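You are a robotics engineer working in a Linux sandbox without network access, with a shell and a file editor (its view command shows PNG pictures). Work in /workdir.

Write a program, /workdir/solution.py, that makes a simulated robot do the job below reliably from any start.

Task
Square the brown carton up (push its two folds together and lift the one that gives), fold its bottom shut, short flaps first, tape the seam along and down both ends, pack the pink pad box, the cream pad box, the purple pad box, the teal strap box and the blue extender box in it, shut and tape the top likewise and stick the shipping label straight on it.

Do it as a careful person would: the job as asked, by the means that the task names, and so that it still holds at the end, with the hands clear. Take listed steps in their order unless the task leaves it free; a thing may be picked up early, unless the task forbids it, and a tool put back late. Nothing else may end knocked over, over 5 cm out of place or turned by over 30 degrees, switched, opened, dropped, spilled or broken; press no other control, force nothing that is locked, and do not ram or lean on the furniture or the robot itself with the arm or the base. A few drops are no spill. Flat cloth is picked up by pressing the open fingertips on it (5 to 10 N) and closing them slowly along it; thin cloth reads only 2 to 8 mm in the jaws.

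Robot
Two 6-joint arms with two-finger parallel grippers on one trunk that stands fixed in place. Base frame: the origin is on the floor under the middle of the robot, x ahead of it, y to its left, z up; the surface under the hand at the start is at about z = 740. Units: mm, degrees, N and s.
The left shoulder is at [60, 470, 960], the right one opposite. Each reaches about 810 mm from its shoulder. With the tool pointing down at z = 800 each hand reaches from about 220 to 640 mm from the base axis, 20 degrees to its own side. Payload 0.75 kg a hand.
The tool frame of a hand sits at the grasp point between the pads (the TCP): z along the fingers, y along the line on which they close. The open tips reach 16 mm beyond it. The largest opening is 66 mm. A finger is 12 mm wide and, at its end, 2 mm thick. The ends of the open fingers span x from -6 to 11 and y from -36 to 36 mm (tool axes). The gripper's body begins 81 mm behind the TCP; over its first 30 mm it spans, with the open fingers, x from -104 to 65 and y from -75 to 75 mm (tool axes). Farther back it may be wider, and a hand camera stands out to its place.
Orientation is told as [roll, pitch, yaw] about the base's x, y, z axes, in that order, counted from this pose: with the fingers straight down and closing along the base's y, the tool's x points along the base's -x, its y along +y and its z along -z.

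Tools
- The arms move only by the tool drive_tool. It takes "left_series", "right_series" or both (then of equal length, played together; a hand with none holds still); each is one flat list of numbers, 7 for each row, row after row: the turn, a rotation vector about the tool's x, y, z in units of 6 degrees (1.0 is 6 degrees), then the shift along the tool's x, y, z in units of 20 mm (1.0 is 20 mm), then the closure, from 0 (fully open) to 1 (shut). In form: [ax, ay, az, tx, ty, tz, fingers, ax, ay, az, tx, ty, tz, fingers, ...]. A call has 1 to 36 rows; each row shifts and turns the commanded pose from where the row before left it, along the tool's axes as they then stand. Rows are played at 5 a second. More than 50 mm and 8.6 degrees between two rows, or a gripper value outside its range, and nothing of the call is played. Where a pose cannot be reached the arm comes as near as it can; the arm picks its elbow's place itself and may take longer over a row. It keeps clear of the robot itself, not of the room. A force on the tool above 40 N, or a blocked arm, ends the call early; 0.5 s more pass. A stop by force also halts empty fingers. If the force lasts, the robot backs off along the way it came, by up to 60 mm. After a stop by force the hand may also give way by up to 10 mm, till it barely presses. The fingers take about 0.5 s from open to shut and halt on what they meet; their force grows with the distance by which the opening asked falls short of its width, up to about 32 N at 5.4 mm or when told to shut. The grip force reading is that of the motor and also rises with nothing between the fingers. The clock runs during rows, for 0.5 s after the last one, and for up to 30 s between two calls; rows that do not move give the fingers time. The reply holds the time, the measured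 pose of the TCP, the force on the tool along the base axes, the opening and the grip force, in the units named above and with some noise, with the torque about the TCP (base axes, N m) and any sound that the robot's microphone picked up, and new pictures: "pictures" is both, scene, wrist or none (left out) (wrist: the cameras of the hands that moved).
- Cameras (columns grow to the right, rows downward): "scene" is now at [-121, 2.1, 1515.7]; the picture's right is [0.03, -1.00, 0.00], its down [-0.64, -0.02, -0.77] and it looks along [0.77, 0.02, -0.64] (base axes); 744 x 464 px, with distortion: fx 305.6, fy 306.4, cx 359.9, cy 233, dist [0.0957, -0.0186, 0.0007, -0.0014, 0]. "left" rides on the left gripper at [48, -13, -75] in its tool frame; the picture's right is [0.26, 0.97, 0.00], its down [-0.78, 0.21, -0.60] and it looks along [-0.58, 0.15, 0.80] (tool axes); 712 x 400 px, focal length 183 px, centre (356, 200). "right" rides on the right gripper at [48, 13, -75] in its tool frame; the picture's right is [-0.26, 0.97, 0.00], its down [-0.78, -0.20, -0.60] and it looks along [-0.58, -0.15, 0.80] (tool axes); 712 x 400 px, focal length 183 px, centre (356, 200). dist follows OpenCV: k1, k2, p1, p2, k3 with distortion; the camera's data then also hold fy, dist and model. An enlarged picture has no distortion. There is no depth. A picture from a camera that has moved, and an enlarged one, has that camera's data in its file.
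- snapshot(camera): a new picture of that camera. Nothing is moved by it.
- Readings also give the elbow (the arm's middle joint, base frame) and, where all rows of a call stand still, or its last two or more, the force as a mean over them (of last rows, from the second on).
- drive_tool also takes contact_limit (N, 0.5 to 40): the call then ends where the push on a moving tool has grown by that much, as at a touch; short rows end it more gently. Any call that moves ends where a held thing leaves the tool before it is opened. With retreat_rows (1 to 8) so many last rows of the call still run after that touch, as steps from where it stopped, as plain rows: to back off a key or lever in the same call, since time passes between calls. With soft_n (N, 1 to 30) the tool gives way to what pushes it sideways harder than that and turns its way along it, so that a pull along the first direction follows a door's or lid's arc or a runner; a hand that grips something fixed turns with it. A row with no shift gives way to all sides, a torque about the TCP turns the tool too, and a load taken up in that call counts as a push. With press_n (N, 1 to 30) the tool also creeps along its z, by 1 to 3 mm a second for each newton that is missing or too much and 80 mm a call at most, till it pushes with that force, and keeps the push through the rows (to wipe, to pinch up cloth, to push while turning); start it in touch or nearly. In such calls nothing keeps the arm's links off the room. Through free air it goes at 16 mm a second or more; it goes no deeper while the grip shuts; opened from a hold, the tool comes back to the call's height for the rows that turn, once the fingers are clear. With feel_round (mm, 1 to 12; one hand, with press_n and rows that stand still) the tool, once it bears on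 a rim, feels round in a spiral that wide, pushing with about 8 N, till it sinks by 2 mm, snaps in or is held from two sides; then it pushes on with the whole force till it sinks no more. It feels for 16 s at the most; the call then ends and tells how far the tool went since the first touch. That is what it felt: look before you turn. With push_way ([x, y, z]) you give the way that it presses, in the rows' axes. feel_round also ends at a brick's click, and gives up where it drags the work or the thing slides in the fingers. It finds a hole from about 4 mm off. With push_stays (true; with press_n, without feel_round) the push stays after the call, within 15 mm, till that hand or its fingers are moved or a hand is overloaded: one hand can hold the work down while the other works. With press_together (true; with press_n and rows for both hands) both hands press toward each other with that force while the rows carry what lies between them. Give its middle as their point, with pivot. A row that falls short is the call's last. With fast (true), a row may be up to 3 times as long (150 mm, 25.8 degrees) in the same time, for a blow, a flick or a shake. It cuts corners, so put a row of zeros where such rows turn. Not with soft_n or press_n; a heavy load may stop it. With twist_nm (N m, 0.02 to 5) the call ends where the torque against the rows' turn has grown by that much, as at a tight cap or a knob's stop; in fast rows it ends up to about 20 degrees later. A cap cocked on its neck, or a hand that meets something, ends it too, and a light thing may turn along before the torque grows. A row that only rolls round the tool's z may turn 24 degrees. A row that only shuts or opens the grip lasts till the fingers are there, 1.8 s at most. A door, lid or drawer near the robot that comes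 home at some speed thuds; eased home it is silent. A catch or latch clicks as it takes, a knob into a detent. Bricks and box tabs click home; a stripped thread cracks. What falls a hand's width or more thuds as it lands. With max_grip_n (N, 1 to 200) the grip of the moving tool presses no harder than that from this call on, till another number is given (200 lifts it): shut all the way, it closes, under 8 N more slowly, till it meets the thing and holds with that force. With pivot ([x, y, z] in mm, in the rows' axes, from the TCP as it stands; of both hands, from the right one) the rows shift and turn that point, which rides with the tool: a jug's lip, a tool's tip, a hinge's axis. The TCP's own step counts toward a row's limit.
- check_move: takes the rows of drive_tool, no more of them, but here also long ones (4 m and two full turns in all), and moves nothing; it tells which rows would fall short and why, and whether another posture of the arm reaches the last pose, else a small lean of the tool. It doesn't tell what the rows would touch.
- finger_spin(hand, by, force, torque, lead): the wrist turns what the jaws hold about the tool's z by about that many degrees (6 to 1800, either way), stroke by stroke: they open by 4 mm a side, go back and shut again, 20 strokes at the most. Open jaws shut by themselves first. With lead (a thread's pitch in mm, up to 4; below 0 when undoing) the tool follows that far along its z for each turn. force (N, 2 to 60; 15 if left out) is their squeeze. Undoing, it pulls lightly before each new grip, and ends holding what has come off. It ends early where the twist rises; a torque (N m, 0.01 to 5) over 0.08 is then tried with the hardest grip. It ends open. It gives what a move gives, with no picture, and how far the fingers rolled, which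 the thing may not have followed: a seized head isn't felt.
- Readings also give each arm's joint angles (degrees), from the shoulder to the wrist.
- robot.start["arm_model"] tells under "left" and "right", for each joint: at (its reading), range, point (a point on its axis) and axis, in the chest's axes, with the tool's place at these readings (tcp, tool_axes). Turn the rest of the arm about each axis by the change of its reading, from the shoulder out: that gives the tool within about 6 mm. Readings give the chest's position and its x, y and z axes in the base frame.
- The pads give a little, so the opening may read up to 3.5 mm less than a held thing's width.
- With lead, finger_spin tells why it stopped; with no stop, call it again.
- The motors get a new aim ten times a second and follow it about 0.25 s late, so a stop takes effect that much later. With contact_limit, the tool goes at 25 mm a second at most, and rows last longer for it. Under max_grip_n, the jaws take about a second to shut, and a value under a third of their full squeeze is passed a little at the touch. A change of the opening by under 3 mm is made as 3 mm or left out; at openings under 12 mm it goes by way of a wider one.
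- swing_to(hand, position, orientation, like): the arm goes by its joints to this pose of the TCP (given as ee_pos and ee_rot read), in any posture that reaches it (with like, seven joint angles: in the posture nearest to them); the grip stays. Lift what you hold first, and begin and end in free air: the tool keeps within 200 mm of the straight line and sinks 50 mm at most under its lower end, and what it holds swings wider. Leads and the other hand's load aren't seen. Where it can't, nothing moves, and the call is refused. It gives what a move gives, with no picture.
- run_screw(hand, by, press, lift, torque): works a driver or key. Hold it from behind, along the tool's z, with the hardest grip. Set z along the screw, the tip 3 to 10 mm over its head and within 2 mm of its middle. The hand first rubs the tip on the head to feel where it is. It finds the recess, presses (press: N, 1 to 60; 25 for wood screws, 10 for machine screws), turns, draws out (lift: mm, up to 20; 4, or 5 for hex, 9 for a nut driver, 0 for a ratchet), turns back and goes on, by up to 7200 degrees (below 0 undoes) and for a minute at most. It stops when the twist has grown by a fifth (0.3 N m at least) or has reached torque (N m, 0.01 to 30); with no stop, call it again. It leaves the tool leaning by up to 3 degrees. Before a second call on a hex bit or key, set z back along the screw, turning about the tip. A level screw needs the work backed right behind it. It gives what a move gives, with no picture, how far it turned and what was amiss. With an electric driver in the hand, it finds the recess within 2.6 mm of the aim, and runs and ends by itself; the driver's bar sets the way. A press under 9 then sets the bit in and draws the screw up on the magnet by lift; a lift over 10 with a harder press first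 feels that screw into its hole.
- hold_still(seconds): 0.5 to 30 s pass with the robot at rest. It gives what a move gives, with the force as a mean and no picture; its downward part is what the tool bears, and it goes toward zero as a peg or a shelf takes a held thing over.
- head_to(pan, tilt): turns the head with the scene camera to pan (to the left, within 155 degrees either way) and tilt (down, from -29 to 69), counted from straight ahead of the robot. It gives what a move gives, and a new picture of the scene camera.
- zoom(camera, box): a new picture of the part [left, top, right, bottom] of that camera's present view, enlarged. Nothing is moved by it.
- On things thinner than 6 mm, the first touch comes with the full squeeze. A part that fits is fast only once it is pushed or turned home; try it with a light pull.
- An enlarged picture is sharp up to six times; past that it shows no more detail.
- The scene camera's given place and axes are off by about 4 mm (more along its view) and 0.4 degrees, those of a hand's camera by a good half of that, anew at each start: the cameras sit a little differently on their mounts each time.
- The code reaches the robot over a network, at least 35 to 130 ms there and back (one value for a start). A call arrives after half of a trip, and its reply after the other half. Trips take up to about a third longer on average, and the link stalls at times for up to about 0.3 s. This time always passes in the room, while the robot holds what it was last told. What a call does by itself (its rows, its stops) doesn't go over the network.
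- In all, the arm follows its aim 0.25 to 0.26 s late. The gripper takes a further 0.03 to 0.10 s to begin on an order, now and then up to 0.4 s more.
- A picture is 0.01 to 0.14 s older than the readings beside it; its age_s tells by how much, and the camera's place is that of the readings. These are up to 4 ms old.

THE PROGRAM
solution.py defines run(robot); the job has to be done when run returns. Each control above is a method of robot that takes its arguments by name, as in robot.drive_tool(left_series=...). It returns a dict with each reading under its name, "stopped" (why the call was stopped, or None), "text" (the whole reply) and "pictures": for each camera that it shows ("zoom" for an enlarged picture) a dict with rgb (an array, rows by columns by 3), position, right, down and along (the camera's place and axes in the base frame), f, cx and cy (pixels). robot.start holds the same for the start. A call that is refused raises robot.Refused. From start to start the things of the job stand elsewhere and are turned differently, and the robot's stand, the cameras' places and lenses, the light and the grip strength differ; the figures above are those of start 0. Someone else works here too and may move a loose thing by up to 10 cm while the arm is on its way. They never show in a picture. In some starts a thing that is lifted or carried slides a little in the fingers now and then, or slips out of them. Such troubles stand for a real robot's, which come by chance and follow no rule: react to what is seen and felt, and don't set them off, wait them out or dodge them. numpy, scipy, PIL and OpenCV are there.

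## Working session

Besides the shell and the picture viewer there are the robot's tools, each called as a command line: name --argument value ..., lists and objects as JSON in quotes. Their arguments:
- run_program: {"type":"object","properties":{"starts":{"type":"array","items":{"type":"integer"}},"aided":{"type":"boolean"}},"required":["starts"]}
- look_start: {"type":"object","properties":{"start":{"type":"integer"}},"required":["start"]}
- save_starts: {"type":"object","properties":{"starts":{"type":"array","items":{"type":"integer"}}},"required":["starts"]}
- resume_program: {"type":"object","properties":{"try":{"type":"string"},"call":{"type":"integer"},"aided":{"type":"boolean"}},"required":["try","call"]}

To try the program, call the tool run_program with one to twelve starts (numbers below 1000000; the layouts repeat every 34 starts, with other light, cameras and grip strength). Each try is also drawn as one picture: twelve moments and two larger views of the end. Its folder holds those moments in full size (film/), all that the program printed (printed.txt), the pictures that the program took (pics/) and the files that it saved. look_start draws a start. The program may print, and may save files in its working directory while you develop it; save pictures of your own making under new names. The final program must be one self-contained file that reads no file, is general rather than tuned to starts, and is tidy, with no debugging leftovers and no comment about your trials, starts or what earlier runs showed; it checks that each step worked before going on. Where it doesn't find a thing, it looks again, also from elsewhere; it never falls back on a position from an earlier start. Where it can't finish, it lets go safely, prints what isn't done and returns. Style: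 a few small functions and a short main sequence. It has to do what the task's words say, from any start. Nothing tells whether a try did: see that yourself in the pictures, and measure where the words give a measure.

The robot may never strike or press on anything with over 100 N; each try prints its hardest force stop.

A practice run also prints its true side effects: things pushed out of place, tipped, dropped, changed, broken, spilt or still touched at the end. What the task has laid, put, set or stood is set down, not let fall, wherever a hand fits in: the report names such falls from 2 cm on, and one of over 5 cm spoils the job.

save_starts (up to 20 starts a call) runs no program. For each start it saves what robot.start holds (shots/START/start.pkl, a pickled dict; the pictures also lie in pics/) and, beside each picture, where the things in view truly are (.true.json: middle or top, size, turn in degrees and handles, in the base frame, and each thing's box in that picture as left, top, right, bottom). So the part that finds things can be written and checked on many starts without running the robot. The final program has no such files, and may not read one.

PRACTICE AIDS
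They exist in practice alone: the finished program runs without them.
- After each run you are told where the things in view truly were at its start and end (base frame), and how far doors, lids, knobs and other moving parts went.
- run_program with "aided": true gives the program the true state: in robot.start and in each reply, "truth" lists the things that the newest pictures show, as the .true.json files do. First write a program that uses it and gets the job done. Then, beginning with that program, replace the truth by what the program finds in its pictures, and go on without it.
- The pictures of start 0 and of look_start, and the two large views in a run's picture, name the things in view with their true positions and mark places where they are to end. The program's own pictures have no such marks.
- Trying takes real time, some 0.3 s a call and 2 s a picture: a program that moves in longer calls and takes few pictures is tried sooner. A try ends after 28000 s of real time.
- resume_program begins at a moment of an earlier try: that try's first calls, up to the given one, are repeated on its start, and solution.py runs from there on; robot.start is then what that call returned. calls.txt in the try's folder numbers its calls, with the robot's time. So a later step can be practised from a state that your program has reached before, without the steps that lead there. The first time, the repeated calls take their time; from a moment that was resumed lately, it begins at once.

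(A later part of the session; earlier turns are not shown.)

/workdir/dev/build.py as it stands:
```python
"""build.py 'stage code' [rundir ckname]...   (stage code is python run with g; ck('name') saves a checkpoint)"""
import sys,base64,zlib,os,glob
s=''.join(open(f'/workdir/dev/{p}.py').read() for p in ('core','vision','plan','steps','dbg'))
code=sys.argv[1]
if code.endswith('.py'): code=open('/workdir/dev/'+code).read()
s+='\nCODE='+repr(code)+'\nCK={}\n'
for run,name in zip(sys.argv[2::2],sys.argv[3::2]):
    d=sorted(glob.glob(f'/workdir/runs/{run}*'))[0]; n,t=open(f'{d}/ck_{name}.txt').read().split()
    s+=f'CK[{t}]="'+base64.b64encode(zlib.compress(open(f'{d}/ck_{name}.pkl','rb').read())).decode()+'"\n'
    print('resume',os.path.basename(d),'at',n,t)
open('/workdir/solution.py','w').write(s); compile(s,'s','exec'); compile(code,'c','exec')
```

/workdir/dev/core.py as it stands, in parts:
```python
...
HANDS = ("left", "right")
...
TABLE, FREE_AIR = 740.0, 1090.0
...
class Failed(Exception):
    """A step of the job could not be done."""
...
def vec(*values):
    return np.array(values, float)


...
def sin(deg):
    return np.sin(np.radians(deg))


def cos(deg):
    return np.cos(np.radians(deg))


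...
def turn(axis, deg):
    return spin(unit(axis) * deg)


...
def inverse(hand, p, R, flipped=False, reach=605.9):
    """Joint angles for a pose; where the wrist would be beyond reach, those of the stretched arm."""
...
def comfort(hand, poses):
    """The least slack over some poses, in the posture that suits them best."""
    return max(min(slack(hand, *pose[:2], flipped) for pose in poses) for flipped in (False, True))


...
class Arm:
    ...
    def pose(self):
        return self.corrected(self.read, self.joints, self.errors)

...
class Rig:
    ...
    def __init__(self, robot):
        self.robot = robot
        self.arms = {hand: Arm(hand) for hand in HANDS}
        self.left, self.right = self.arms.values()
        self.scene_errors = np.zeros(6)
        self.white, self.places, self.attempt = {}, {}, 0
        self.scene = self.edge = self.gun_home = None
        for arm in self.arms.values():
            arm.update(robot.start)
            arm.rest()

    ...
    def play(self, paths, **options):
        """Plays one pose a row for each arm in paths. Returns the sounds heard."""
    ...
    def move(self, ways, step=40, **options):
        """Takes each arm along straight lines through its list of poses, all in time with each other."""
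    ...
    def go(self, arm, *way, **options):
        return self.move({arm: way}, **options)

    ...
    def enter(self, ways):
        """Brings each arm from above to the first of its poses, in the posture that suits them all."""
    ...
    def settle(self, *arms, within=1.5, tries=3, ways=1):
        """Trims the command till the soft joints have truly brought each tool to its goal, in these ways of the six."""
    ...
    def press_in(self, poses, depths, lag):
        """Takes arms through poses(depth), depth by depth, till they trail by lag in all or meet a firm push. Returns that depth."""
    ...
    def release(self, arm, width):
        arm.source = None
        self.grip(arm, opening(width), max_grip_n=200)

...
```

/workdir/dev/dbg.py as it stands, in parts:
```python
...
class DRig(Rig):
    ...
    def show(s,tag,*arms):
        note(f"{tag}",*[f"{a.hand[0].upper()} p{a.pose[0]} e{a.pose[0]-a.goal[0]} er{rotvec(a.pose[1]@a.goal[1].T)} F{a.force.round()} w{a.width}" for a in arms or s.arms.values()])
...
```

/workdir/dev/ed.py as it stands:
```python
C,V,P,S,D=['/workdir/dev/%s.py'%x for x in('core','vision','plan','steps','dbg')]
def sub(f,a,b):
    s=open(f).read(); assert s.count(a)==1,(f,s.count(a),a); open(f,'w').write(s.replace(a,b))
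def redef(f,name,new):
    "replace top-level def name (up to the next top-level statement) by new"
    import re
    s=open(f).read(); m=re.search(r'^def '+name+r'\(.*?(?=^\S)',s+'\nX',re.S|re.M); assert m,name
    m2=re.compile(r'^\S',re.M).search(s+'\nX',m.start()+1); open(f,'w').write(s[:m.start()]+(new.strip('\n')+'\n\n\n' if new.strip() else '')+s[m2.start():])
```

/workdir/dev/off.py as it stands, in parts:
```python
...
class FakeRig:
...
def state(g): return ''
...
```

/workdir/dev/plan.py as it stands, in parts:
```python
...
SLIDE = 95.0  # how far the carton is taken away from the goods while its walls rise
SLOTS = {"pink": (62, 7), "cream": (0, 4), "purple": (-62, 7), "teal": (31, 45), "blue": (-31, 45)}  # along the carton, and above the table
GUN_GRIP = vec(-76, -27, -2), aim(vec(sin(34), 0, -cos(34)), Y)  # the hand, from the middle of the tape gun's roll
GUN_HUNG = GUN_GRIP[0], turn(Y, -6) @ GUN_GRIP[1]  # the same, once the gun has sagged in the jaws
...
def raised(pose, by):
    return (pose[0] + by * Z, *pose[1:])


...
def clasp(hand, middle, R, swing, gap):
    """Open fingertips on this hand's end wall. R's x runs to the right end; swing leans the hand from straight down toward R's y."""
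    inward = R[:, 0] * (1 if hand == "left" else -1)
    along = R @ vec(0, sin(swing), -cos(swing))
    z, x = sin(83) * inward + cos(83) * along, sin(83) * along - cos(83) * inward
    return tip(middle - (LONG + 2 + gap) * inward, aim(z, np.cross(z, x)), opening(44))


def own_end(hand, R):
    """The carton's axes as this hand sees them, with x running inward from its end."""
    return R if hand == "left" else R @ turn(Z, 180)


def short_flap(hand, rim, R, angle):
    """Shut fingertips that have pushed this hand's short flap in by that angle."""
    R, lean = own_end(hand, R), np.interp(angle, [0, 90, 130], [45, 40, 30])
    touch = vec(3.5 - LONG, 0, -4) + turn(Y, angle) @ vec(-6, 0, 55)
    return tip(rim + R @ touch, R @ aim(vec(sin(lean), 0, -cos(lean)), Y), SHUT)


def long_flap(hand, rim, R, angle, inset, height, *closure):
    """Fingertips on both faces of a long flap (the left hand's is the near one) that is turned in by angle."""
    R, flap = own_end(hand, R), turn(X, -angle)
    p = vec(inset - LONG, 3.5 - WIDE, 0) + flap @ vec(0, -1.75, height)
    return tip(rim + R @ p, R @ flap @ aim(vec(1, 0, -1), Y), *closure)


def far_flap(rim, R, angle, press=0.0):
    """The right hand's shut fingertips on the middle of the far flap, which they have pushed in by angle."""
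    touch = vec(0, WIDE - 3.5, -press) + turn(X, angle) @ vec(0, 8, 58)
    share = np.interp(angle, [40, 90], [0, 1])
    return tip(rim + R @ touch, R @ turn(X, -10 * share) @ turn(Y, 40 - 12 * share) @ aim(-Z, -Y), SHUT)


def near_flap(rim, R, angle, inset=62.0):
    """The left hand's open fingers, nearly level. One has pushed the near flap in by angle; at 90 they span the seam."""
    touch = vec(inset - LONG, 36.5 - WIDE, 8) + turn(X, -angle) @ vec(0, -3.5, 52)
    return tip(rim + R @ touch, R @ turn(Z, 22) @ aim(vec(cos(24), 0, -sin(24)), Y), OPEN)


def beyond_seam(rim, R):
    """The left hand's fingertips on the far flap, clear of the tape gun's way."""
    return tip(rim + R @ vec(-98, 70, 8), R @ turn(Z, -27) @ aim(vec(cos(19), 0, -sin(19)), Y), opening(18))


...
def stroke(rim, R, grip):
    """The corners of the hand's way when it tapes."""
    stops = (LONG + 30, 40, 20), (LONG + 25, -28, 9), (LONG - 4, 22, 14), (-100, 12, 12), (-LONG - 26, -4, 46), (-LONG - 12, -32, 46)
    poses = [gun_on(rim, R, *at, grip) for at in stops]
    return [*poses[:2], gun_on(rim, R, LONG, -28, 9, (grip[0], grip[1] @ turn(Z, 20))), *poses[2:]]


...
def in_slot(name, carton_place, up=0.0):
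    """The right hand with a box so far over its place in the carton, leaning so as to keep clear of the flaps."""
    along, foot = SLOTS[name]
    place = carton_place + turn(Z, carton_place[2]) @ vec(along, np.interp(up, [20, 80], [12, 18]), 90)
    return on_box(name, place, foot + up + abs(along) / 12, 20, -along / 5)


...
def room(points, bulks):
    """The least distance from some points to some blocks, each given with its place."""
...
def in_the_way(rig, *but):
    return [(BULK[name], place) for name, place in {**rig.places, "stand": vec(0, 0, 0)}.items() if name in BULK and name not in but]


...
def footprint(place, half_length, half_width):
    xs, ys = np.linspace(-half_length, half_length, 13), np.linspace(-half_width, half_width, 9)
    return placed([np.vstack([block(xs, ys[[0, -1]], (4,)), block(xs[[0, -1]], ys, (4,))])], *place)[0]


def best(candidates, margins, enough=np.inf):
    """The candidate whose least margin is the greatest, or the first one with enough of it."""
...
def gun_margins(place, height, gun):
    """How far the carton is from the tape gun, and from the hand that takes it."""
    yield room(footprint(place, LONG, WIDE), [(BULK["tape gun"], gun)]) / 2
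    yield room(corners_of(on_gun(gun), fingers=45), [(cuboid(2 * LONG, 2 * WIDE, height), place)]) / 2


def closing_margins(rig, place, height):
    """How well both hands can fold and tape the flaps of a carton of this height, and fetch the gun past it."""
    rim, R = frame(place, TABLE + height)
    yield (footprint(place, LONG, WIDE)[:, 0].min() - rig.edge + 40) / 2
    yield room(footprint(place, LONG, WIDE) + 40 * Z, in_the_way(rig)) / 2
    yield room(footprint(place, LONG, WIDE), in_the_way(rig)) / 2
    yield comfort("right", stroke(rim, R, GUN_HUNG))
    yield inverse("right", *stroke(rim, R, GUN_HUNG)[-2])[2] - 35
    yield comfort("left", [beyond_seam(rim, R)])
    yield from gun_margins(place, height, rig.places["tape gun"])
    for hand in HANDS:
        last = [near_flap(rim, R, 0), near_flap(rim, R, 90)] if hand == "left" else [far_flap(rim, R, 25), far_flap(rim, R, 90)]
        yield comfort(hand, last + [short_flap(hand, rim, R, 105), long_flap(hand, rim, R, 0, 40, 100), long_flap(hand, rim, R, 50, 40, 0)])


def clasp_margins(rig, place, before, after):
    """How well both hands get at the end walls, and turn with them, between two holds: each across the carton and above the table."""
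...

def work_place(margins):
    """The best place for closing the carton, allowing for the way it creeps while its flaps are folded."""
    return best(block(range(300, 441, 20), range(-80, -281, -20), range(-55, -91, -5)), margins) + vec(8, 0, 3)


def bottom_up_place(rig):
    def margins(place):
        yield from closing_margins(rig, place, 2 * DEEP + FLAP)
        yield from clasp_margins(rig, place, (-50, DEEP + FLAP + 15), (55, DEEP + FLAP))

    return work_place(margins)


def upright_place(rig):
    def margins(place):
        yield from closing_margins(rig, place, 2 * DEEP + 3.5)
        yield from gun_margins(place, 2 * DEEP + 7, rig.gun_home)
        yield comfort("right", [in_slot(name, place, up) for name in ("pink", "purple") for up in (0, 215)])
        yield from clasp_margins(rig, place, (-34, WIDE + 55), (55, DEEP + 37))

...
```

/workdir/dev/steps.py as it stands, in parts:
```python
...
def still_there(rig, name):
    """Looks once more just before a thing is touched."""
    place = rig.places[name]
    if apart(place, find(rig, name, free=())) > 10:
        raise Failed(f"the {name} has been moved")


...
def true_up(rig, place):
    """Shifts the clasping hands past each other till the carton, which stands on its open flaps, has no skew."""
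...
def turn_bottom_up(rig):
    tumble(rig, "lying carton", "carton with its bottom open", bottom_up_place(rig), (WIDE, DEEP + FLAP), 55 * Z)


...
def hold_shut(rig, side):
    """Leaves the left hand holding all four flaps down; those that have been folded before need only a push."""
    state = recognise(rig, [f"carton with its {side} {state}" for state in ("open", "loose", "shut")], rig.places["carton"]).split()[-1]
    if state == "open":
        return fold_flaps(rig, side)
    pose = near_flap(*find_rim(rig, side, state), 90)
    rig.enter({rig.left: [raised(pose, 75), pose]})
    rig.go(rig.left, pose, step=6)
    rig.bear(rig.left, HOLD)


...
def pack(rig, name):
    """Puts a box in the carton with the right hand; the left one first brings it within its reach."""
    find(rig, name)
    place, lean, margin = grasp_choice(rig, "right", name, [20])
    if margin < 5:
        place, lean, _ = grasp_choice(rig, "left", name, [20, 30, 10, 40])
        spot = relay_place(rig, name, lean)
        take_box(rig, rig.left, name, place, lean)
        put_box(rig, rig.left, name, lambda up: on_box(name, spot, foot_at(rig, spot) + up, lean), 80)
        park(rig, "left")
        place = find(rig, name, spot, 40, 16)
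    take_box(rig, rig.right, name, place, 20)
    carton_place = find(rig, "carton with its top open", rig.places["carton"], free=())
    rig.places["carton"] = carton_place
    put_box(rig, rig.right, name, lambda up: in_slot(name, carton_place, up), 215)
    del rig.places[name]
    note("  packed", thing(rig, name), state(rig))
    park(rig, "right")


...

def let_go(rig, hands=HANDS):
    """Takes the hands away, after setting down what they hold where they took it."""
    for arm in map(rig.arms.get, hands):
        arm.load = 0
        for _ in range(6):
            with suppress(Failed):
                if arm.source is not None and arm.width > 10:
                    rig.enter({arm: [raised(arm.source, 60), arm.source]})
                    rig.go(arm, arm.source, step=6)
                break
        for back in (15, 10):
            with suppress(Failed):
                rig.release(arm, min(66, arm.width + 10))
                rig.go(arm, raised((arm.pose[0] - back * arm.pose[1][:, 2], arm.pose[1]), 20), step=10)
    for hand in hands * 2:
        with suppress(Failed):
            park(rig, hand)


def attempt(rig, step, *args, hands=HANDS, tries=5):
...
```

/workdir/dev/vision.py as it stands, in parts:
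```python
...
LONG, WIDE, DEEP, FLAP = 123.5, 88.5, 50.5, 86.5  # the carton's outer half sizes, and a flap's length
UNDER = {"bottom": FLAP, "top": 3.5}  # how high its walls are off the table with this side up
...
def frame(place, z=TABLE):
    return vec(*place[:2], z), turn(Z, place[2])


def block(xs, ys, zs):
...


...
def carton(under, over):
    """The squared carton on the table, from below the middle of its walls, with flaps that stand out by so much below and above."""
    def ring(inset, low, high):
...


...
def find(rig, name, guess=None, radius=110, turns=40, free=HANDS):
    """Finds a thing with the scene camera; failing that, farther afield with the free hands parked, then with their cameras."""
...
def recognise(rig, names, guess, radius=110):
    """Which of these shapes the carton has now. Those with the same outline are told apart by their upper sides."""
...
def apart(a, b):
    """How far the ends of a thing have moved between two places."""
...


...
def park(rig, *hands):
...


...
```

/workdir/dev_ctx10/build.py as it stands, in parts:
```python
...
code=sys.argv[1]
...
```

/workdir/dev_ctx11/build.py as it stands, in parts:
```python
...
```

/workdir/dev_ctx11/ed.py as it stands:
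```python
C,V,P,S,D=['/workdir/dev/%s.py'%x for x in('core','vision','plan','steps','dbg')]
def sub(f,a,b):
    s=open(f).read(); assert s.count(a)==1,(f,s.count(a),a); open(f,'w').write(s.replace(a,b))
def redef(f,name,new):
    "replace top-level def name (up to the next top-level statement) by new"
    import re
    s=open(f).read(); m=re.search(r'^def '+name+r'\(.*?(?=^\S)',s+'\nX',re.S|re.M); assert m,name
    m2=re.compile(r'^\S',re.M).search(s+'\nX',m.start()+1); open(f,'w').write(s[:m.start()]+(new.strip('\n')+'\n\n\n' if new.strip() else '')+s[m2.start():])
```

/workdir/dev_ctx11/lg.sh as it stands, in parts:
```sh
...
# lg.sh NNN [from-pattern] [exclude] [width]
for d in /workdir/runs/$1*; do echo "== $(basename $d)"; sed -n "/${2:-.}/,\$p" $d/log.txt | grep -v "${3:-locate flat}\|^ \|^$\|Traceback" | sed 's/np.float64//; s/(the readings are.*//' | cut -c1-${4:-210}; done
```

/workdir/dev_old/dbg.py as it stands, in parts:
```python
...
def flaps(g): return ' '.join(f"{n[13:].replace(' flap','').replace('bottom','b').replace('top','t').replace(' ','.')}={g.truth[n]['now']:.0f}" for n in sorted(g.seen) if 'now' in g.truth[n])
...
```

```bash
cd /workdir && cat > /tmp/e.py <<'EOF'
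exec(open('dev/ed.py').read())
sub(P,"(-100, 12, 12), (-LONG - 26, -4, 46), (-LONG - 12, -32, 46)","(-100, 12, 12), (-LONG - 24, 2, 47), (-LONG, -28, 52)")
sub(P,'''SLOTS = {''','''CREEP = vec(-9, -7, -4.5)  # how the carton gives way while its flaps are folded
SLOTS = {''')
redef(P,'closing_margins','''def taping_margins(rig, place, height):
    """How well the hands can hold and tape a carton of this height, and fetch the gun past it."""
    rim, R = frame(place, TABLE + height)
    yield (footprint(place, LONG, WIDE)[:, 0].min() - rig.edge + 50) / 2
    yield comfort("right", stroke(rim, R, GUN_HUNG))
    yield inverse("right", *stroke(rim, R, GUN_HUNG)[-2])[2] - 35
    yield comfort("left", [beyond_seam(rim, R)])
    yield from gun_margins(place, height, rig.places["tape gun"])


def closing_margins(rig, place, height):
    """How well both hands can fold the flaps of a carton of this height, and then tape them."""
    rim, R = frame(place, TABLE + height)
    yield room(footprint(place, LONG, WIDE) + 40 * Z, in_the_way(rig)) / 2
    yield room(footprint(place, LONG, WIDE), in_the_way(rig)) / 2
    yield from taping_margins(rig, place + CREEP, height)
    for hand in HANDS:
        last = [near_flap(rim, R, 0), near_flap(rim, R, 90)] if hand == "left" else [far_flap(rim, R, 25), far_flap(rim, R, 90)]
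        yield comfort(hand, last + [short_flap(hand, rim, R, 105), long_flap(hand, rim, R, 0, 40, 100), long_flap(hand, rim, R, 50, 40, 0)])
''')
redef(P,'work_place','''def work_place(margins):
    """The best place for closing the carton."""
    rough = best(block(range(320, 461, 20), range(-80, -281, -20), range(-54, -91, -6)), margins)
    return best(rough + block((0, -10, 10), (0, -10, 10), (0, -2, 2)), margins)
''')
redef(P,'bottom_up_place','''def bottom_up_place(rig):
    def margins(place):
        yield from closing_margins(rig, place, 2 * DEEP + FLAP)
        yield from clasp_margins(rig, place, (55, DEEP + FLAP), (55, DEEP + FLAP))
        yield from clasp_margins(rig, place + CREEP, (-50, DEEP + FLAP + 15), (55, DEEP + FLAP))

    return work_place(margins)
''')
sub(P,"yield from gun_margins(place, 2 * DEEP + 7, rig.gun_home)","yield from gun_margins(place + CREEP, 2 * DEEP + 7, rig.gun_home)")
EOF
python3 /tmp/e.py; cat > dev/m7.py <<'EOF'
exec(open('/workdir/dev/off.py').read())
note=lambda *a:None
import sys,time
for n in eval(sys.argv[1]):
    t=time.process_time()
    g=FakeRig(n); g.gun_home=g.places['tape gun'].copy(); out=[]
    p=bottom_up_place(g)
    m=[*closing_margins(g,p,187.5),*clasp_margins(g,p+CREEP,(-50,DEEP+FLAP+15),(55,DEEP+FLAP))]
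    g.places['tape gun']=vec(480,min(g.gun_home[1],-560),5); q=upright_place(g)
    k=[*closing_margins(g,q,104.5),*clasp_margins(g,q,(-34,WIDE+55),(55,DEEP+37)),*gun_margins(q+CREEP,108,g.gun_home),comfort("right",[in_slot(name,q,up) for name in("pink","purple") for up in(0,215)])]
    N='up foot edge gun gunq3 lhold gunfoot gunhand lflap rflap lroom lease rroom rease homefoot homehand slot'.split()
    low=lambda m:' '.join(f'{N[i]}={m[i]:.0f}' for i in np.argsort(m)[:3])
    print(n,*p.astype(int),low(m),'|',*q.astype(int),low(k),f'{time.process_time()-t:.0f}s',flush=True)
EOF
(python3 dev/m7.py "range(0,17)" > /tmp/a.txt & python3 dev/m7.py "range(17,34)" > /tmp/b.txt; wait; cat /tmp/a.txt /tmp/b.txt)
```

```text
0 340 -220 -78 gunq3=5 lroom=6 gunhand=7 | 400 -190 -72 rease=8 lroom=8 lhold=11 7s
1 390 -160 -66 gunq3=4 gunhand=5 lroom=6 | 390 -160 -66 lroom=6 rease=6 homehand=7 7s
2 350 -230 -78 lflap=8 rease=11 gunq3=11 | 330 -230 -80 lroom=6 lhold=6 slot=6 5s
3 360 -230 -80 gunq3=5 lflap=5 lhold=7 | 400 -190 -72 rease=8 lroom=8 lhold=11 5s
4 340 -220 -78 gunq3=5 lroom=6 lflap=9 | 400 -190 -72 rease=8 lroom=8 lhold=11 7s
5 340 -220 -78 gunq3=5 lroom=6 lflap=9 | 400 -190 -72 rease=8 lroom=8 lhold=11 8s
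6 340 -220 -78 gunq3=5 lroom=6 lflap=9 | 390 -200 -74 lhold=9 rease=9 lroom=9 8s
7 370 -210 -74 rease=10 gunq3=10 lflap=11 | 360 -240 -72 lroom=6 rease=6 slot=7 8s
8 370 -210 -74 gunhand=9 rease=10 gunq3=10 | 400 -190 -72 rease=8 lroom=8 homefoot=10 6s
9 380 -200 -72 edge=8 rease=9 gunq3=10 | 400 -190 -72 rease=8 lroom=8 lhold=11 6s
10 380 -210 -74 rease=10 gunq3=10 edge=10 | 390 -210 -74 lhold=7 rease=8 lroom=9 5s
11 350 -240 -80 edge=6 lflap=6 lhold=7 | 400 -190 -72 rease=8 lroom=8 lhold=11 6s
12 340 -220 -78 gunq3=5 lroom=6 lflap=9 | 400 -190 -72 rease=8 lroom=8 lhold=11 9s
13 340 -220 -78 gunq3=5 lroom=6 lflap=9 | 400 -190 -72 rease=8 lroom=8 lhold=11 9s
14 380 -200 -72 gunfoot=4 up=8 foot=8 | 390 -190 -74 gunq3=8 homefoot=8 lroom=9 6s
15 350 -230 -78 lflap=8 rease=11 gunq3=11 | 360 -240 -72 lroom=6 rease=6 slot=7 8s
16 390 -160 -66 gunq3=4 lroom=6 rflap=7 | 410 -170 -70 rease=7 up=7 foot=7 7s
17 340 -220 -78 gunq3=5 gunfoot=5 lroom=6 | 400 -190 -72 rease=8 lroom=8 lhold=11 7s
18 340 -220 -78 gunq3=5 lroom=6 lflap=9 | 390 -200 -74 lhold=9 rease=9 lroom=9 7s
19 360 -240 -78 lflap=8 lhold=8 edge=9 | 400 -190 -72 rease=8 lroom=8 lhold=11 5s
20 380 -190 -70 rease=9 gunq3=10 rflap=11 | 400 -190 -72 rease=8 lroom=8 lhold=11 7s
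21 370 -210 -74 rease=10 gunq3=10 lflap=11 | 350 -260 -74 lroom=1 slot=5 lhold=5 6s
22 340 -240 -80 lflap=7 gunhand=7 lhold=10 | 400 -190 -72 rease=8 lroom=8 lhold=11 7s
23 360 -230 -80 gunq3=5 lflap=5 lhold=7 | 400 -190 -72 rease=8 lroom=8 lhold=11 5s
24 390 -160 -66 gunq3=4 lroom=6 rflap=7 | 380 -180 -72 lroom=6 homehand=7 gunq3=8 8s
25 390 -160 -66 gunq3=4 lroom=6 rflap=7 | 400 -180 -72 gunq3=7 lroom=8 rease=8 7s
26 370 -210 -74 rease=10 gunq3=10 lflap=11 | 400 -190 -72 rease=8 lroom=8 lhold=11 7s
27 360 -240 -78 lflap=8 lhold=8 edge=9 | 380 -220 -72 lroom=6 rease=6 lhold=10 5s
28 400 -150 -64 gunhand=3 rflap=3 gunq3=5 | 390 -150 -66 lroom=6 rease=7 homehand=7 8s
29 340 -220 -78 gunq3=5 lroom=6 lflap=9 | 400 -190 -72 rease=8 lroom=8 lhold=11 7s
30 340 -220 -78 gunq3=5 lroom=6 lflap=9 | 400 -190 -72 rease=8 lroom=8 lhold=11 7s
31 410 -160 -66 rflap=3 gunq3=4 gunhand=5 | 420 -170 -70 homehand=4 rease=6 gunq3=7 9s
32 370 -210 -74 rease=10 gunq3=10 lflap=11 | 340 -220 -78 lroom=6 slot=7 lhold=9 8s
33 390 -200 -72 rease=9 gunq3=10 rflap=11 | 390 -200 -74 lhold=9 rease=9 lroom=9 5s
```

```bash
cd /workdir && for r in 080_start21 080_start24 080_start27; do echo == $r; grep "CK held\|CK bottom\|CK top\|heard\|warm\|FAILED" runs/$r/log.txt | sed "s/.*heard: \([a-z, ]*\).*/\1/; s/.*CK \([a-z_+]*\).*/\n\1:/; s/.*warm \([a-z]*\) \['\([0-9.]*\)'.*/\1=\2/; s/.*FAILED \([a-z_]*\) \(.\{22\}\).*/F(\2)/" | tr '\n' ' ' | sed 's/ held/\nheld/g' | cut -c1-260; echo; done
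```

```text
== 080_start21

held_bottom: rip rip snap scene=0.46 left=0.5 right=1.16 F(the tape does not stic) 
held_bottom: rip rip rip rip rip rip rip rip rip rip rip rip rip rip snap scene=1.11 left=1.04 right=1.16  bottom: F(a finger has landed on) 
held_top: scene=0.45 left=0.49 right=0.54 F(the tape does not stic) 
held_top: scene=0.46 left=0.48 right=0.54 F(the tape does not stic) 
held_top: scene=0.45 left=0.48 right=0.55 F(the tape does not stic) 
held_top: rip snap scene=0.45 left=0.49 right=0.55 F(the tape does not stic) 
held_top: rip snap scene=0.44 left=0.49 right=0.54 F(the tape does not stic) 

== 080_start24

held_bottom: rip rip rip rip rip rip rip rip rip rip rip rip snap F(a move was cut short: ) thud 
held_bottom: F(the tape gun was not f) F(the tape gun was not f) F(the tape gun was not f) F(tape_seam did not work) 
held_bottom: F(the tape gun was not f) F(the tape gun was not f) F(the tape gun was not f) F(tape_seam did not work) 
held_bottom: F(the tape gun was not f) F(the tape gun was not f) F(the tape gun was not f) F(tape_seam did not work) 
held_bottom: F(the tape gun was not f) F(the tape gun was not f) F(the tape gun was not f) F(tape_seam did not work) 

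== 080_start27
F(the carton has not ope) 
held_bottom: rip rip rip rip rip rip rip rip rip rip rip rip snap scene=1.05 left=0.93 right=0.51 F(the tape does not stic) 
held_bottom: rip rip rip, rip rip rip rip rip rip rip snap scene=1.05 left=0.93 right=0.49 F(the tape does not stic) 
held_bottom: rip rip rip rip rip rip rip rip rip snap scene=1.03 left=0.94 right=0.51 F(the tape does not stic) 
held_bottom: rip rip rip, rip rip rip rip rip rip rip rip rip snap scene=1.04 left=0.96 right=0.51 F(the tape does not stic) 
held_bottom: rip rip rip rip rip rip rip rip rip rip snap scene=1.03 left=0.94 right=0.49 F(the tape does not stic) 
```

```bash
cd /workdir && grep -n -A22 "snap" runs/080_start24/log.txt | head -30 | sed 's/np.float64//; s/\.0\b//g; s/  */ /g' | cut -c1-250; grep -h "stopped\|REFUSED\|out of reach" runs/08[03]*/log.txt | sed 's/^\[[0-9]*\] *//; s/[0-9.-]\+/N/g' | cut -c1-150 | sort | uniq -c | sort -rn | head -12
```

```text
131:[260] ! drive_tool ['heard: snap', 'stopped in row 25 (right hand): the arm was blocked; the commanded pose is now the measured one']
132-[260] roll [168. 110. 20.] w 21.8 F 13 miss [0. 0. 0.]
133-[263] ! drive_tool ['stopped in row 2 (left hand): the force on the tool passed its limit at 40 N (the readings are from after the stop); the commanded pose is now the measured one']
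134-[263] FAILED close a move was cut short: stopped in row 2 (left hand): the force on the tool passed its limit at 40 N (the readings are from after the stop); the commanded pose is now the measured one C(old) None None tilt None
135-[263] where L p[446.8 -64.5 960.8] e[0. 0. 0.] er[0. 0. 0.] F[-12. 10. -1.] w18.3 R p[ 344.2 53.7 1183.1] e[-1.6 1.6 0.9] er[ 0.2 -0.2 0.2] F[ 4. 10. 6.] w21.8
136-[272] ! drive_tool ['stopped in row 10 (right hand): the arm was blocked; the commanded pose is now the measured one']
137-[273] ! drive_tool ['right hand out of reach, approached as far as the arm can: row 1 (row 1: joint 3, 5 at its end (1 is at the shoulder); short by 24 mm and 3 degrees)', 'heard: thud']
138-[274] ! drive_tool ['right hand out of reach, approached as far as the arm can: row 1 (row 1: joint 3, 5 at its end (1 is at the shoulder); short by 24 mm and 3 degrees)']
139-[296] locate carton with its bottom open scene [ 413.2 -179.3 -71. ] score 0.66 match 0.45
140-[296] locate carton with its bottom loose scene [ 408.6 -180.1 -70.9] score 0.83 match 0.66
141-[296] locate carton with its bottom shut scene [ 410.1 -180.4 -69.5] score 0.88 match 0.71
142-[297] locate carton with its bottom shut scene [ 409.9 -180.1 -69.4] score 0.89 match 0.65
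143-[303] held C(old) None None tilt None L p[ 376. -112.2 944.2] e[-2.4 -0.5 -1.4] er[ 0. 0. -0.4] F[ 4. -6. 17.] w65.9 R p[ 466.9 -178.5 1290. ] e[246.9 221.5 190. ] er[ 19.2 -37.2 0.7] F[0. 1. 3.] w41.7
144-[303] CK held_bottom t=455.4 C(old) None None tilt None
145-[304] locate carton with its bottom shut scene [ 407.4 -182.1 -70.1] score 0.74 match 0.50
146-[305] locate tape gun scene [ 482.9 -358.4 -39.9] score 0.01 match 0.00
147-[312] locate tape gun scene [ 606.2 -486.5 48.7] score 0.41 match 0.29
148-[326] locate tape gun right [ 610.1 -371.1 0.1] score 0.04 match 0.00
149-[335] REFUSED swing_to it found no way there; nothing moved
150-[335] REFUSED swing_to it found no way there; nothing moved
151-[343] locate tape gun right [ 406.6 -231.2 40.1] score 0.13 match 0.00
152-[343] FAILED tape_seam the tape gun was not found C(old) None None tilt None
153-[343] where L p[ 374.7 -111.2 944. ] e[-3.7 0.5 -1.5] er[ 0.3 0.3 -0.7] F[-1. 3. 20.] w65.9 R p[ 462.6 -166.9 1285.5] e[242.6 233.1 185.5] er[ 19.2 -36.7 2.2] F[1. 2. 5.] w41.7
    238 ! drive_tool ['right hand out of reach, approached as far as the arm can: row N (row N: joint N at its end (N is at the shoulder); short by N mm and N
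     60 REFUSED swing_to it found no way there; nothing moved
     17 ! drive_tool ['stopped in row N (right hand): the arm was blocked; the commanded pose is now the measured one']
     15 FAILED tape_seam a move was cut short: out of reach C(old) None None tilt None
     15 ! drive_tool ["right hand out of reach, approached as far as the arm can: row N (row N: the arm can't take that pose from this posture; short by N mm 
     12 ! drive_tool ['right hand out of reach, approached as far as the arm can: row N (row N: joint N, N at its end (N is at the shoulder); short by N mm an
      9 ! drive_tool ['stopped in row N (right hand): the force on the tool passed its limit at N N (the readings are from after the stop); the commanded pose
      7 ! drive_tool ['stopped in row N (left hand): the held thing left the tool; the commanded pose is now the measured one']
      6 ! swing_to ['stopped (right hand): the force on the tool passed its limit at N N (the readings are from after the stop); the commanded pose is now the
      5 FAILED pack a move was cut short: stopped in row N (right hand): the force on the tool passed its limit at N N (the readings are from after the stop);
      4 FAILED close a move was cut short: stopped (right hand): the force on the tool passed its limit at N N (the readings are from after the stop); the com
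      2 ! drive_tool ['stopped in row N (left hand): the force on the tool passed its limit at N N (the readings are from after the stop); the commanded pose 
```

```bash
cd /workdir && grep -B2 -A1 "held thing left" runs/08[03]*/log.txt | sed 's/np.float64//; s/\.0\b//g; s/  */ /g; s/runs.//; s/log.txt//' | cut -c1-170 | head -24
```

```text
080_start15/-[588] astride L p[453.3 151.1 783.5] e[-1.4 0.6 -1.5] er[0.2 0.1 0.5] F[1. 0. 5.] w65.5
080_start15/-[589] at box L p[453.5 151.3 777.8] e[-1.2 0.9 -1.2] er[ 0.3 -0. 0.3] F[1. 0. 5.] w65.5
080_start15/:[591] ! drive_tool ['stopped in row 5 (left hand): the held thing left the tool; the commanded pose is now the measured one']
080_start15/:[591] FAILED pack a move was cut short: stopped in row 5 (left hand): the held thing left the tool; the commanded pose is now the measured one C(old) None No
080_start15/-[591] where L p[452.1 150.5 824.6] e[0. 0. 0.] er[0. 0. 0.] F[ 2. -3. 2.] w0 R p[ 219.2 -401.9 1099.7] e[-0.8 -1.9 -0.3] er[-0.2 0.1 -0.3] F[ 1. -1. 0.] w61.
--
080_start15/-[1314] ! drive_tool ['right hand out of reach, approached as far as the arm can: row 4 (row 4: joint 6 at its end (1 is at the shoulder); short by 7 mm and 4
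080_start15/-[1314] roll [168. 110. 20.] w 21.9 F 15 miss [0. 0. 0.]
080_start15/:[1327] ! drive_tool ['heard: thud', 'stopped in row 4 (right hand): the held thing left the tool; the commanded pose is now the measured one']
080_start15/:[1327] FAILED close a move was cut short: stopped in row 4 (right hand): the held thing left the tool; the commanded pose is now the measured one C(old) None
080_start15/-[1327] where L p[ 219.5 400.4 1099.8] e[-0.5 0.4 -0.2] er[0.3 0. 0.1] F[2. 2. 1.] w18.2 R p[ 428.7 -622.5 988.6] e[0. 0. 0.] er[0. 0. 0.] F[-1. 1. -1.] w0
--
083_start21/-[765] roll [50. -2. 12.] w 28.9 l 35 t 4 m [-12. 0. -2.] true [139. 11. 13.] mine [83. -2. 2.] F 24
083_start21/-[770] ! swing_to ['heard: snap']
083_start21/:[774] ! drive_tool ['stopped in row 2 (left hand): the held thing left the tool; the commanded pose is now the measured one']
083_start21/-[774] bears C [412, -192, 792] -97 tilt 90 back.t=58 back.wall=89 front.t=90 left.t=90 left.wall=91 right.t=90 right.wall=91 L p[ 350.9 -138.1 860.7] e[0. 0.
--
083_start24/-[509] roll [-136. -2. 25.] w 28.1 l 29 t 21 m [-19. -5. -20.] true [-106. 66. 23.] mine [-133. 4. 14.] F 19
083_start24/-[510] roll [-152. -4. 46.] w 30.4 l 52 t 23 m [-18. -6. -19.] true [-121. 65. 30.] mine [-148. 3. 6.] F 23
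083_start24/:[512] ! drive_tool ['stopped in row 2 (left hand): the held thing left the tool; the commanded pose is now the measured one']
083_start24/-[513] roll [-112. -4. 46.] w 23.8 l 51 t 24 m [ 4. 4. -18.] true [-110. 59. 25.] mine [-123. 5. 11.] F 17
--
083_start24/-[515] roll [-112. -32. 46.] w 24.6 l 54 t 24 m [ 5. -1. -34.] true [-103. 62. 19.] mine [-117. 9. 3.] F 23
083_start24/-[516] roll [-124. -38. 36.] w 25 l 45 t 23 m [ -1. 0. -43.] true [-101. 62. 21.] mine [-122. 8. 6.] F 23
```

```bash
cd /workdir && cat > /tmp/e.py <<'EOF'
exec(open('dev/ed.py').read())
redef(S,'tumble','''def carry(rig, name, end, heights, touch, angles):
    """Clasps the carton by its end walls and sets it down at the place end, rolling it away from the robot between two angles.

    heights are those of its walls' middle at 0 and at 90 degrees; touch is where it is held at 0, from that middle.
    """
    start = find(rig, name, rig.places["carton"])

    def held(share, lift, gap):
        angle = np.interp(share, [0, 1], angles)
        height = heights[0] * cos(angle) + heights[1] * sin(angle) + lift
        middle, R = frame(start + (end - start) * min(1, 2 * share), TABLE + height)
        return {arm: clasp(arm.hand, middle + R @ turn(X, -angle) @ touch, R, 90 - angle, gap) for arm in rig.arms.values()}

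    each = lambda *rows: {arm: [row[arm] for row in rows] for arm in rig.arms.values()}
    rig.enter(each(held(0, 0, 25), *(held(share, 25, -8) for share in np.linspace(0, 1, 5)), held(1, 0, 8)))
    still_there(rig, name)
    rig.settle(rig.left, rig.right, within=3)
    gap = -rig.press_in(lambda depth: held(0, 0, -depth), range(0, 17, 2), 15)
    steps = [(0, 8), (0, 16), *((share, 25) for share in np.linspace(0, 1, 25)), *((1, lift) for lift in (15, 10, 6, 3, 0, -2))]
    rig.play(each(*(held(*step, gap) for step in steps)))
    rig.places["carton"] = end
    rig.show(f"  down {state(rig)}")
    if name in ("lying carton", "carton with its bottom open"):
        true_up(rig, end)
    back = lambda arm, by, up: (arm.goal[0] - own_end(arm.hand, frame(end)[1]) @ X * (by - gap) + up * Z, arm.goal[1])
    rig.move({arm: [back(arm, 8, 0), back(arm, 20, 35)] for arm in rig.arms.values()}, step=5)
    park(rig, *HANDS)


def tumble(rig, before, after, end, heights, touch):
    """Rolls the carton onto its next side and to the place end, unless it lies on that side already."""
    rolled = lambda: recognise(rig, (before, after), rig.places["carton"], 150) == after
    rig.work_place = end
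    if not rolled():
        carry(rig, before, end, heights, touch, (0, 90))
        if not rolled():
            raise Failed("the carton has not rolled over")


def keep_in_reach(rig, side):
    """Finds the carton that has this side up, and lifts it back to the work place if it has strayed. Returns the state of its flaps."""
    def look():
        name = recognise(rig, [f"carton with its {side} {state}" for state in ("open", "loose", "shut")], rig.places["carton"])
        rig.places["carton"] = find(rig, name, rig.places["carton"])
        return name

    name = look()
    goal = rig.work_place + CREEP * ("open" not in name)
    if apart(rig.places["carton"], goal) > 30 and rig.attempt < 4:
        carry(rig, name, goal, (0, UNDER[side] + DEEP), vec(0, -34 * (side == "top"), 55), (90, 90))
        name = look()
    return name.split()[-1]
''')
sub(S,'''    state = recognise(rig, [f"carton with its {side} {state}" for state in ("open", "loose", "shut")], rig.places["carton"]).split()[-1]
''','''    state = keep_in_reach(rig, side)
''')
sub(S,'''    find(rig, name)
    place, lean, margin''','''    keep_in_reach(rig, "top")
    find(rig, name)
    place, lean, margin''')
sub(C,"self.scene = self.edge = self.gun_home = None","self.scene = self.edge = self.gun_home = self.work_place = None")
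redef(S,'let_go','''def let_go(rig, hands=HANDS):
    """Takes the hands away, after setting down what they hold where they took it."""
    for arm in map(rig.arms.get, hands):
        arm.load = 0
        for trial in range(8):
            with suppress(Failed):
                if arm.source is not None and arm.width > 10:
                    park(rig, *[arm.hand] * (trial % 4 // 3))
                    rig.enter({arm: [raised(arm.source, 60), arm.source]})
                    rig.go(arm, arm.source, step=6)
                break
        for back in (15, 10):
            with suppress(Failed):
                rig.release(arm, min(66, arm.width + 10))
                rig.go(arm, raised((arm.pose[0] - back * arm.pose[1][:, 2], arm.pose[1]), 20), step=10)
    for hand in hands * 2:
        with suppress(Failed):
            park(rig, hand)
''')
EOF
python3 /tmp/e.py; grep -n "places\[" dev/*.py | grep -v "^dev/[emx][0-9]" | grep -c carton;  python3 dev/build.py "job(g)"; cp -r dev dev_ctx13
```

```text
24
```

run_program --starts '[50,37,49,44,66,67,62,65,36,41,35,55]' --aided true

```text
start 50: the program ran to its end; ended at 1468 s after 1026 calls; force stops 0; side effects: none; picture: runs/094_start50/film.png
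truly, at the start (base frame, mm): brown carton middle [368.0, 73.0, 742.0], turned -81.0 degrees; pink pad box middle [360.0, 280.0, 767.0], turned 177.0 degrees; brown carton inside top [324.0, 66.0, 828.0], turned -81.0 degrees; cream pad box middle [504.0, 268.0, 767.0], turned 172.0 degrees; purple pad box middle [323.0, 370.0, 767.0], turned 175.0 degrees; teal strap box middle [445.0, 359.0, 764.0], turned 178.0 degrees; blue extender box middle [557.0, 349.0, 764.0], turned 171.0 degrees; shipping label middle [607.0, -150.0, 815.0], turned -128.0 degrees; brown carton front bottom flap middle [275.0, 58.0, 742.0], turned to 0.0 degrees (shut 90.0, open 0.0); brown carton left bottom flap middle [273.0, 93.0, 749.0], turned to 0.0 degrees (shut 90.0, open 0.0); brown carton left wall middle [362.0, 107.0, 749.0], turned to 2.0 degrees (shut 90.0, open 0.0); brown carton back bottom flap middle [302.0, -110.0, 752.0], turned to 0.0 degrees (shut 90.0, open 0.0); brown carton back wall middle [395.0, -95.0, 752.0], turned to 178.0 degrees (shut 90.0, open 0.0); goods board middle [434.0, 317.0, 744.0], turned 85.0 degrees; brown carton left top flap middle [451.0, 122.0, 749.0], turned to 0.0 degrees (shut 90.0, open 0.0); brown carton front top flap middle [460.0, 87.0, 742.0], turned to 0.0 degrees (shut 90.0, open 0.0)
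truly, at the end (base frame, mm): brown carton middle [465.0, -175.0, 792.0], turned -78.0 degrees; shipping label middle [607.0, -150.0, 815.0], turned -128.0 degrees; brown carton right top flap middle [396.0, -269.0, 839.0], turned to 89.9 degrees (shut 90.0, open 0.0); brown carton back top flap middle [337.0, -200.0, 843.0], turned to 90.1 degrees (shut 90.0, open 0.0); brown carton right wall middle [404.0, -311.0, 792.0], turned to 90.7 degrees (shut 90.0, open 0.0); brown carton back wall middle [294.0, -208.0, 792.0], turned to 89.3 degrees (shut 90.0, open 0.0); brown carton front top flap middle [423.0, -184.0, 843.0], turned to 90.2 degrees (shut 90.0, open 0.0); red tape gun middle [419.0, -385.0, 769.0], turned 2.0 degrees; brown carton left top flap middle [363.0, -115.0, 839.0], turned to 89.9 degrees (shut 90.0, open 0.0); goods board middle [434.0, 317.0, 744.0], turned 85.0 degrees
truly, parts that move: brown carton front bottom flap turns from 90 (shut) to 0 (open) degrees: 0 at the start, 0 to 90.3 on the way, 90 at the end; brown carton left bottom flap turns from 90 (shut) to 0 (open) degrees: 0 at the start, 0 to 97.8 on the way, 89.7 at the end; brown carton left wall turns from 90 (shut) to 0 (open) degrees: 2 at the start, 2 to 135 on the way, 90.7 at the end; brown carton back bottom flap turns from 90 (shut) to 0 (open) degrees: 0 at the start, -0.1 to 90.3 on the way, 90 at the end; brown carton back wall turns from 90 (shut) to 0 (open) degrees: 178 at the start, 45 to 178 on the way, 89.3 at the end; brown carton left top flap turns from 90 (shut) to 0 (open) degrees: 0 at the start, 0 to 95.5 on the way, 89.9 at the end; brown carton front top flap turns from 90 (shut) to 0 (open) degrees: 0 at the start, 0 to 90.3 on the way, 90.2 at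 the end; brown carton back top flap turns from 90 (shut) to 0 (open) degrees: 0 at the start, -0.2 to 90.3 on the way, 90.1 at the end
pack: a finger has landed on the pink box
pack: a finger has landed on the blue box
stick_label: the label was not found
stick_label: the label was not found
stick_label: the label was not found
stick_label: the label was not found
stick_label: the label was not found
EXC Failed('stick_label did not work')

start 37: the program ran to its end; ended at 1393 s after 1021 calls; force stops 1, the hardest at 40 N; side effects: none; picture: runs/094_start37/film.png
truly, at the start (base frame, mm): pink pad box middle [565.0, 223.0, 767.0], turned 2.0 degrees; brown carton inside top [430.0, -92.0, 828.0], turned -83.0 degrees; cream pad box middle [420.0, 223.0, 767.0], turned -3.0 degrees; purple pad box middle [610.0, 137.0, 767.0], turned 0.0 degrees; teal strap box middle [487.0, 137.0, 764.0], turned 3.0 degrees; blue extender box middle [375.0, 137.0, 764.0], turned -4.0 degrees; shipping label middle [682.0, -334.0, 815.0], turned -95.0 degrees; brown carton left bottom flap middle [380.0, -63.0, 749.0], turned to 0.0 degrees (shut 90.0, open 0.0); brown carton front bottom flap middle [381.0, -98.0, 742.0], turned to 0.0 degrees (shut 90.0, open 0.0); goods board middle [495.0, 180.0, 744.0], turned -90.0 degrees; brown carton back bottom flap middle [403.0, -267.0, 752.0], turned to 0.0 degrees (shut 90.0, open 0.0); brown carton left wall middle [470.0, -51.0, 749.0], turned to 2.0 degrees (shut 90.0, open 0.0); brown carton back wall middle [496.0, -255.0, 752.0], turned to 178.0 degrees (shut 90.0, open 0.0); brown carton left top flap middle [559.0, -40.0, 749.0], turned to 0.0 degrees (shut 90.0, open 0.0)
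truly, at the end (base frame, mm): brown carton middle [482.0, -184.0, 792.0], turned -75.0 degrees; shipping label middle [683.0, -334.0, 815.0], turned -95.0 degrees; brown carton back top flap middle [354.0, -211.0, 843.0], turned to 90.0 degrees (shut 90.0, open 0.0); brown carton right top flap middle [418.0, -279.0, 839.0], turned to 89.9 degrees (shut 90.0, open 0.0); brown carton back wall middle [312.0, -222.0, 792.0], turned to 88.1 degrees (shut 90.0, open 0.0); brown carton right wall middle [428.0, -321.0, 792.0], turned to 91.9 degrees (shut 90.0, open 0.0); brown carton front top flap middle [440.0, -195.0, 843.0], turned to 90.2 degrees (shut 90.0, open 0.0); brown carton left top flap middle [375.0, -127.0, 839.0], turned to 89.9 degrees (shut 90.0, open 0.0)
truly, parts that move: brown carton left bottom flap turns from 90 (shut) to 0 (open) degrees: 0 at the start, 0 to 102.9 on the way, 89.8 at the end; brown carton front bottom flap turns from 90 (shut) to 0 (open) degrees: 0 at the start, 0 to 90.3 on the way, 90 at the end; brown carton back bottom flap turns from 90 (shut) to 0 (open) degrees: 0 at the start, 0 to 90.3 on the way, 90 at the end; brown carton left wall turns from 90 (shut) to 0 (open) degrees: 2 at the start, 2 to 135 on the way, 91.9 at the end; brown carton back wall turns from 90 (shut) to 0 (open) degrees: 178 at the start, 45 to 178 on the way, 88.1 at the end; brown carton left top flap turns from 90 (shut) to 0 (open) degrees: 0 at the start, -1.3 to 102.4 on the way, 89.9 at the end; brown carton right bottom flap turns from 90 (shut) to 0 (open) degrees: -0 at the start, -0 to 102 on the way, 89.8 at the end; brown carton front top flap turns from 90 (shut) to 0 (open) degrees: 0 at the start, -0.8 to 90.3 on the way, 90.2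 at the end
pack: a finger has landed on the cream box
pack: a finger has landed on the cream box
pack: a finger has landed on the teal box
stick_label: a move was cut short: stopped in row 1 (right hand): the force on the tool passed its limit at 40 N (the readings are from after the stop); the commanded pose is now the measured one
stick_label: the label was not found
stick_label: the label was not found
stick_label: the label was not found
stick_label: the label was not found
EXC Failed('stick_label did not work')

start 49: the program ran to its end; ended at 1905 s after 1422 calls; force stops 0; side effects: none; picture: runs/094_start49/film.png
truly, at the start (base frame, mm): pink pad box middle [365.0, 66.0, 767.0], turned -178.0 degrees; brown carton inside top [411.0, -207.0, 828.0], turned -94.0 degrees; cream pad box middle [510.0, 65.0, 767.0], turned 177.0 degrees; purple pad box middle [320.0, 152.0, 767.0], turned 180.0 degrees; teal strap box middle [443.0, 152.0, 764.0], turned -177.0 degrees; blue extender box middle [555.0, 151.0, 764.0], turned 176.0 degrees; shipping label middle [708.0, -387.0, 815.0], turned -114.0 degrees; goods board middle [435.0, 109.0, 744.0], turned 90.0 degrees; brown carton left wall middle [458.0, -175.0, 749.0], turned to 2.0 degrees (shut 90.0, open 0.0); brown carton front bottom flap middle [362.0, -203.0, 742.0], turned to 0.0 degrees (shut 90.0, open 0.0); brown carton back wall middle [443.0, -379.0, 752.0], turned to 178.0 degrees (shut 90.0, open 0.0); brown carton left bottom flap middle [368.0, -168.0, 749.0], turned to 0.0 degrees (shut 90.0, open 0.0); brown carton back bottom flap middle [349.0, -372.0, 752.0], turned to 0.0 degrees (shut 90.0, open 0.0); brown carton front top flap middle [549.0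, -217.0, 742.0], turned to 0.0 degrees (shut 90.0, open 0.0); brown carton left top flap middle [548.0, -182.0, 749.0], turned to 0.0 degrees (shut 90.0, open 0.0); brown carton back top flap middle [536.0, -387.0, 752.0], turned to 0.0 degrees (shut 90.0, open 0.0)
truly, at the end (base frame, mm): brown carton middle [442.0, -235.0, 792.0], turned -76.0 degrees; shipping label middle [708.0, -387.0, 815.0], turned -114.0 degrees; brown carton back top flap middle [314.0, -261.0, 843.0], turned to 89.9 degrees (shut 90.0, open 0.0); brown carton right top flap middle [377.0, -329.0, 839.0], turned to 90.0 degrees (shut 90.0, open 0.0); brown carton back wall middle [272.0, -272.0, 792.0], turned to 88.2 degrees (shut 90.0, open 0.0); brown carton front top flap middle [400.0, -246.0, 843.0], turned to 90.2 degrees (shut 90.0, open 0.0); brown carton right wall middle [386.0, -372.0, 792.0], turned to 91.8 degrees (shut 90.0, open 0.0); brown carton left top flap middle [336.0, -177.0, 839.0], turned to 90.0 degrees (shut 90.0, open 0.0); brown carton left wall middle [327.0, -135.0, 792.0], turned to 91.8 degrees (shut 90.0, open 0.0)
truly, parts that move: brown carton left wall turns from 90 (shut) to 0 (open) degrees: 2 at the start, 2 to 135 on the way, 91.8 at the end; brown carton front bottom flap turns from 90 (shut) to 0 (open) degrees: 0 at the start, 0 to 90.3 on the way, 90 at the end; brown carton back wall turns from 90 (shut) to 0 (open) degrees: 178 at the start, 45 to 178 on the way, 88.2 at the end; brown carton left bottom flap turns from 90 (shut) to 0 (open) degrees: 0 at the start, 0 to 97.5 on the way, 89.8 at the end; brown carton back bottom flap turns from 90 (shut) to 0 (open) degrees: 0 at the start, 0 to 90.3 on the way, 90 at the end; brown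 carton front top flap turns from 90 (shut) to 0 (open) degrees: 0 at the start, 0 to 90.3 on the way, 90.2 at the end; brown carton left top flap turns from 90 (shut) to 0 (open) degrees: 0 at the start, -0.2 to 97 on the way, 90 at the end; brown carton back top flap turns from 90 (shut) to 0 (open) degrees: 0 at the start, -0.9 to 90.3 on the way, 89.9 at the end
close: the tape does not stick all along
close: the tape does not stick all along
close: the tape does not stick all along
close: the tape does not stick all along
close: the tape does not stick all along
EXC Failed('close did not work')

start 44: the program ran to its end; ended at 1300 s after 887 calls; force stops 0; side effects: none; picture: runs/094_start44/film.png
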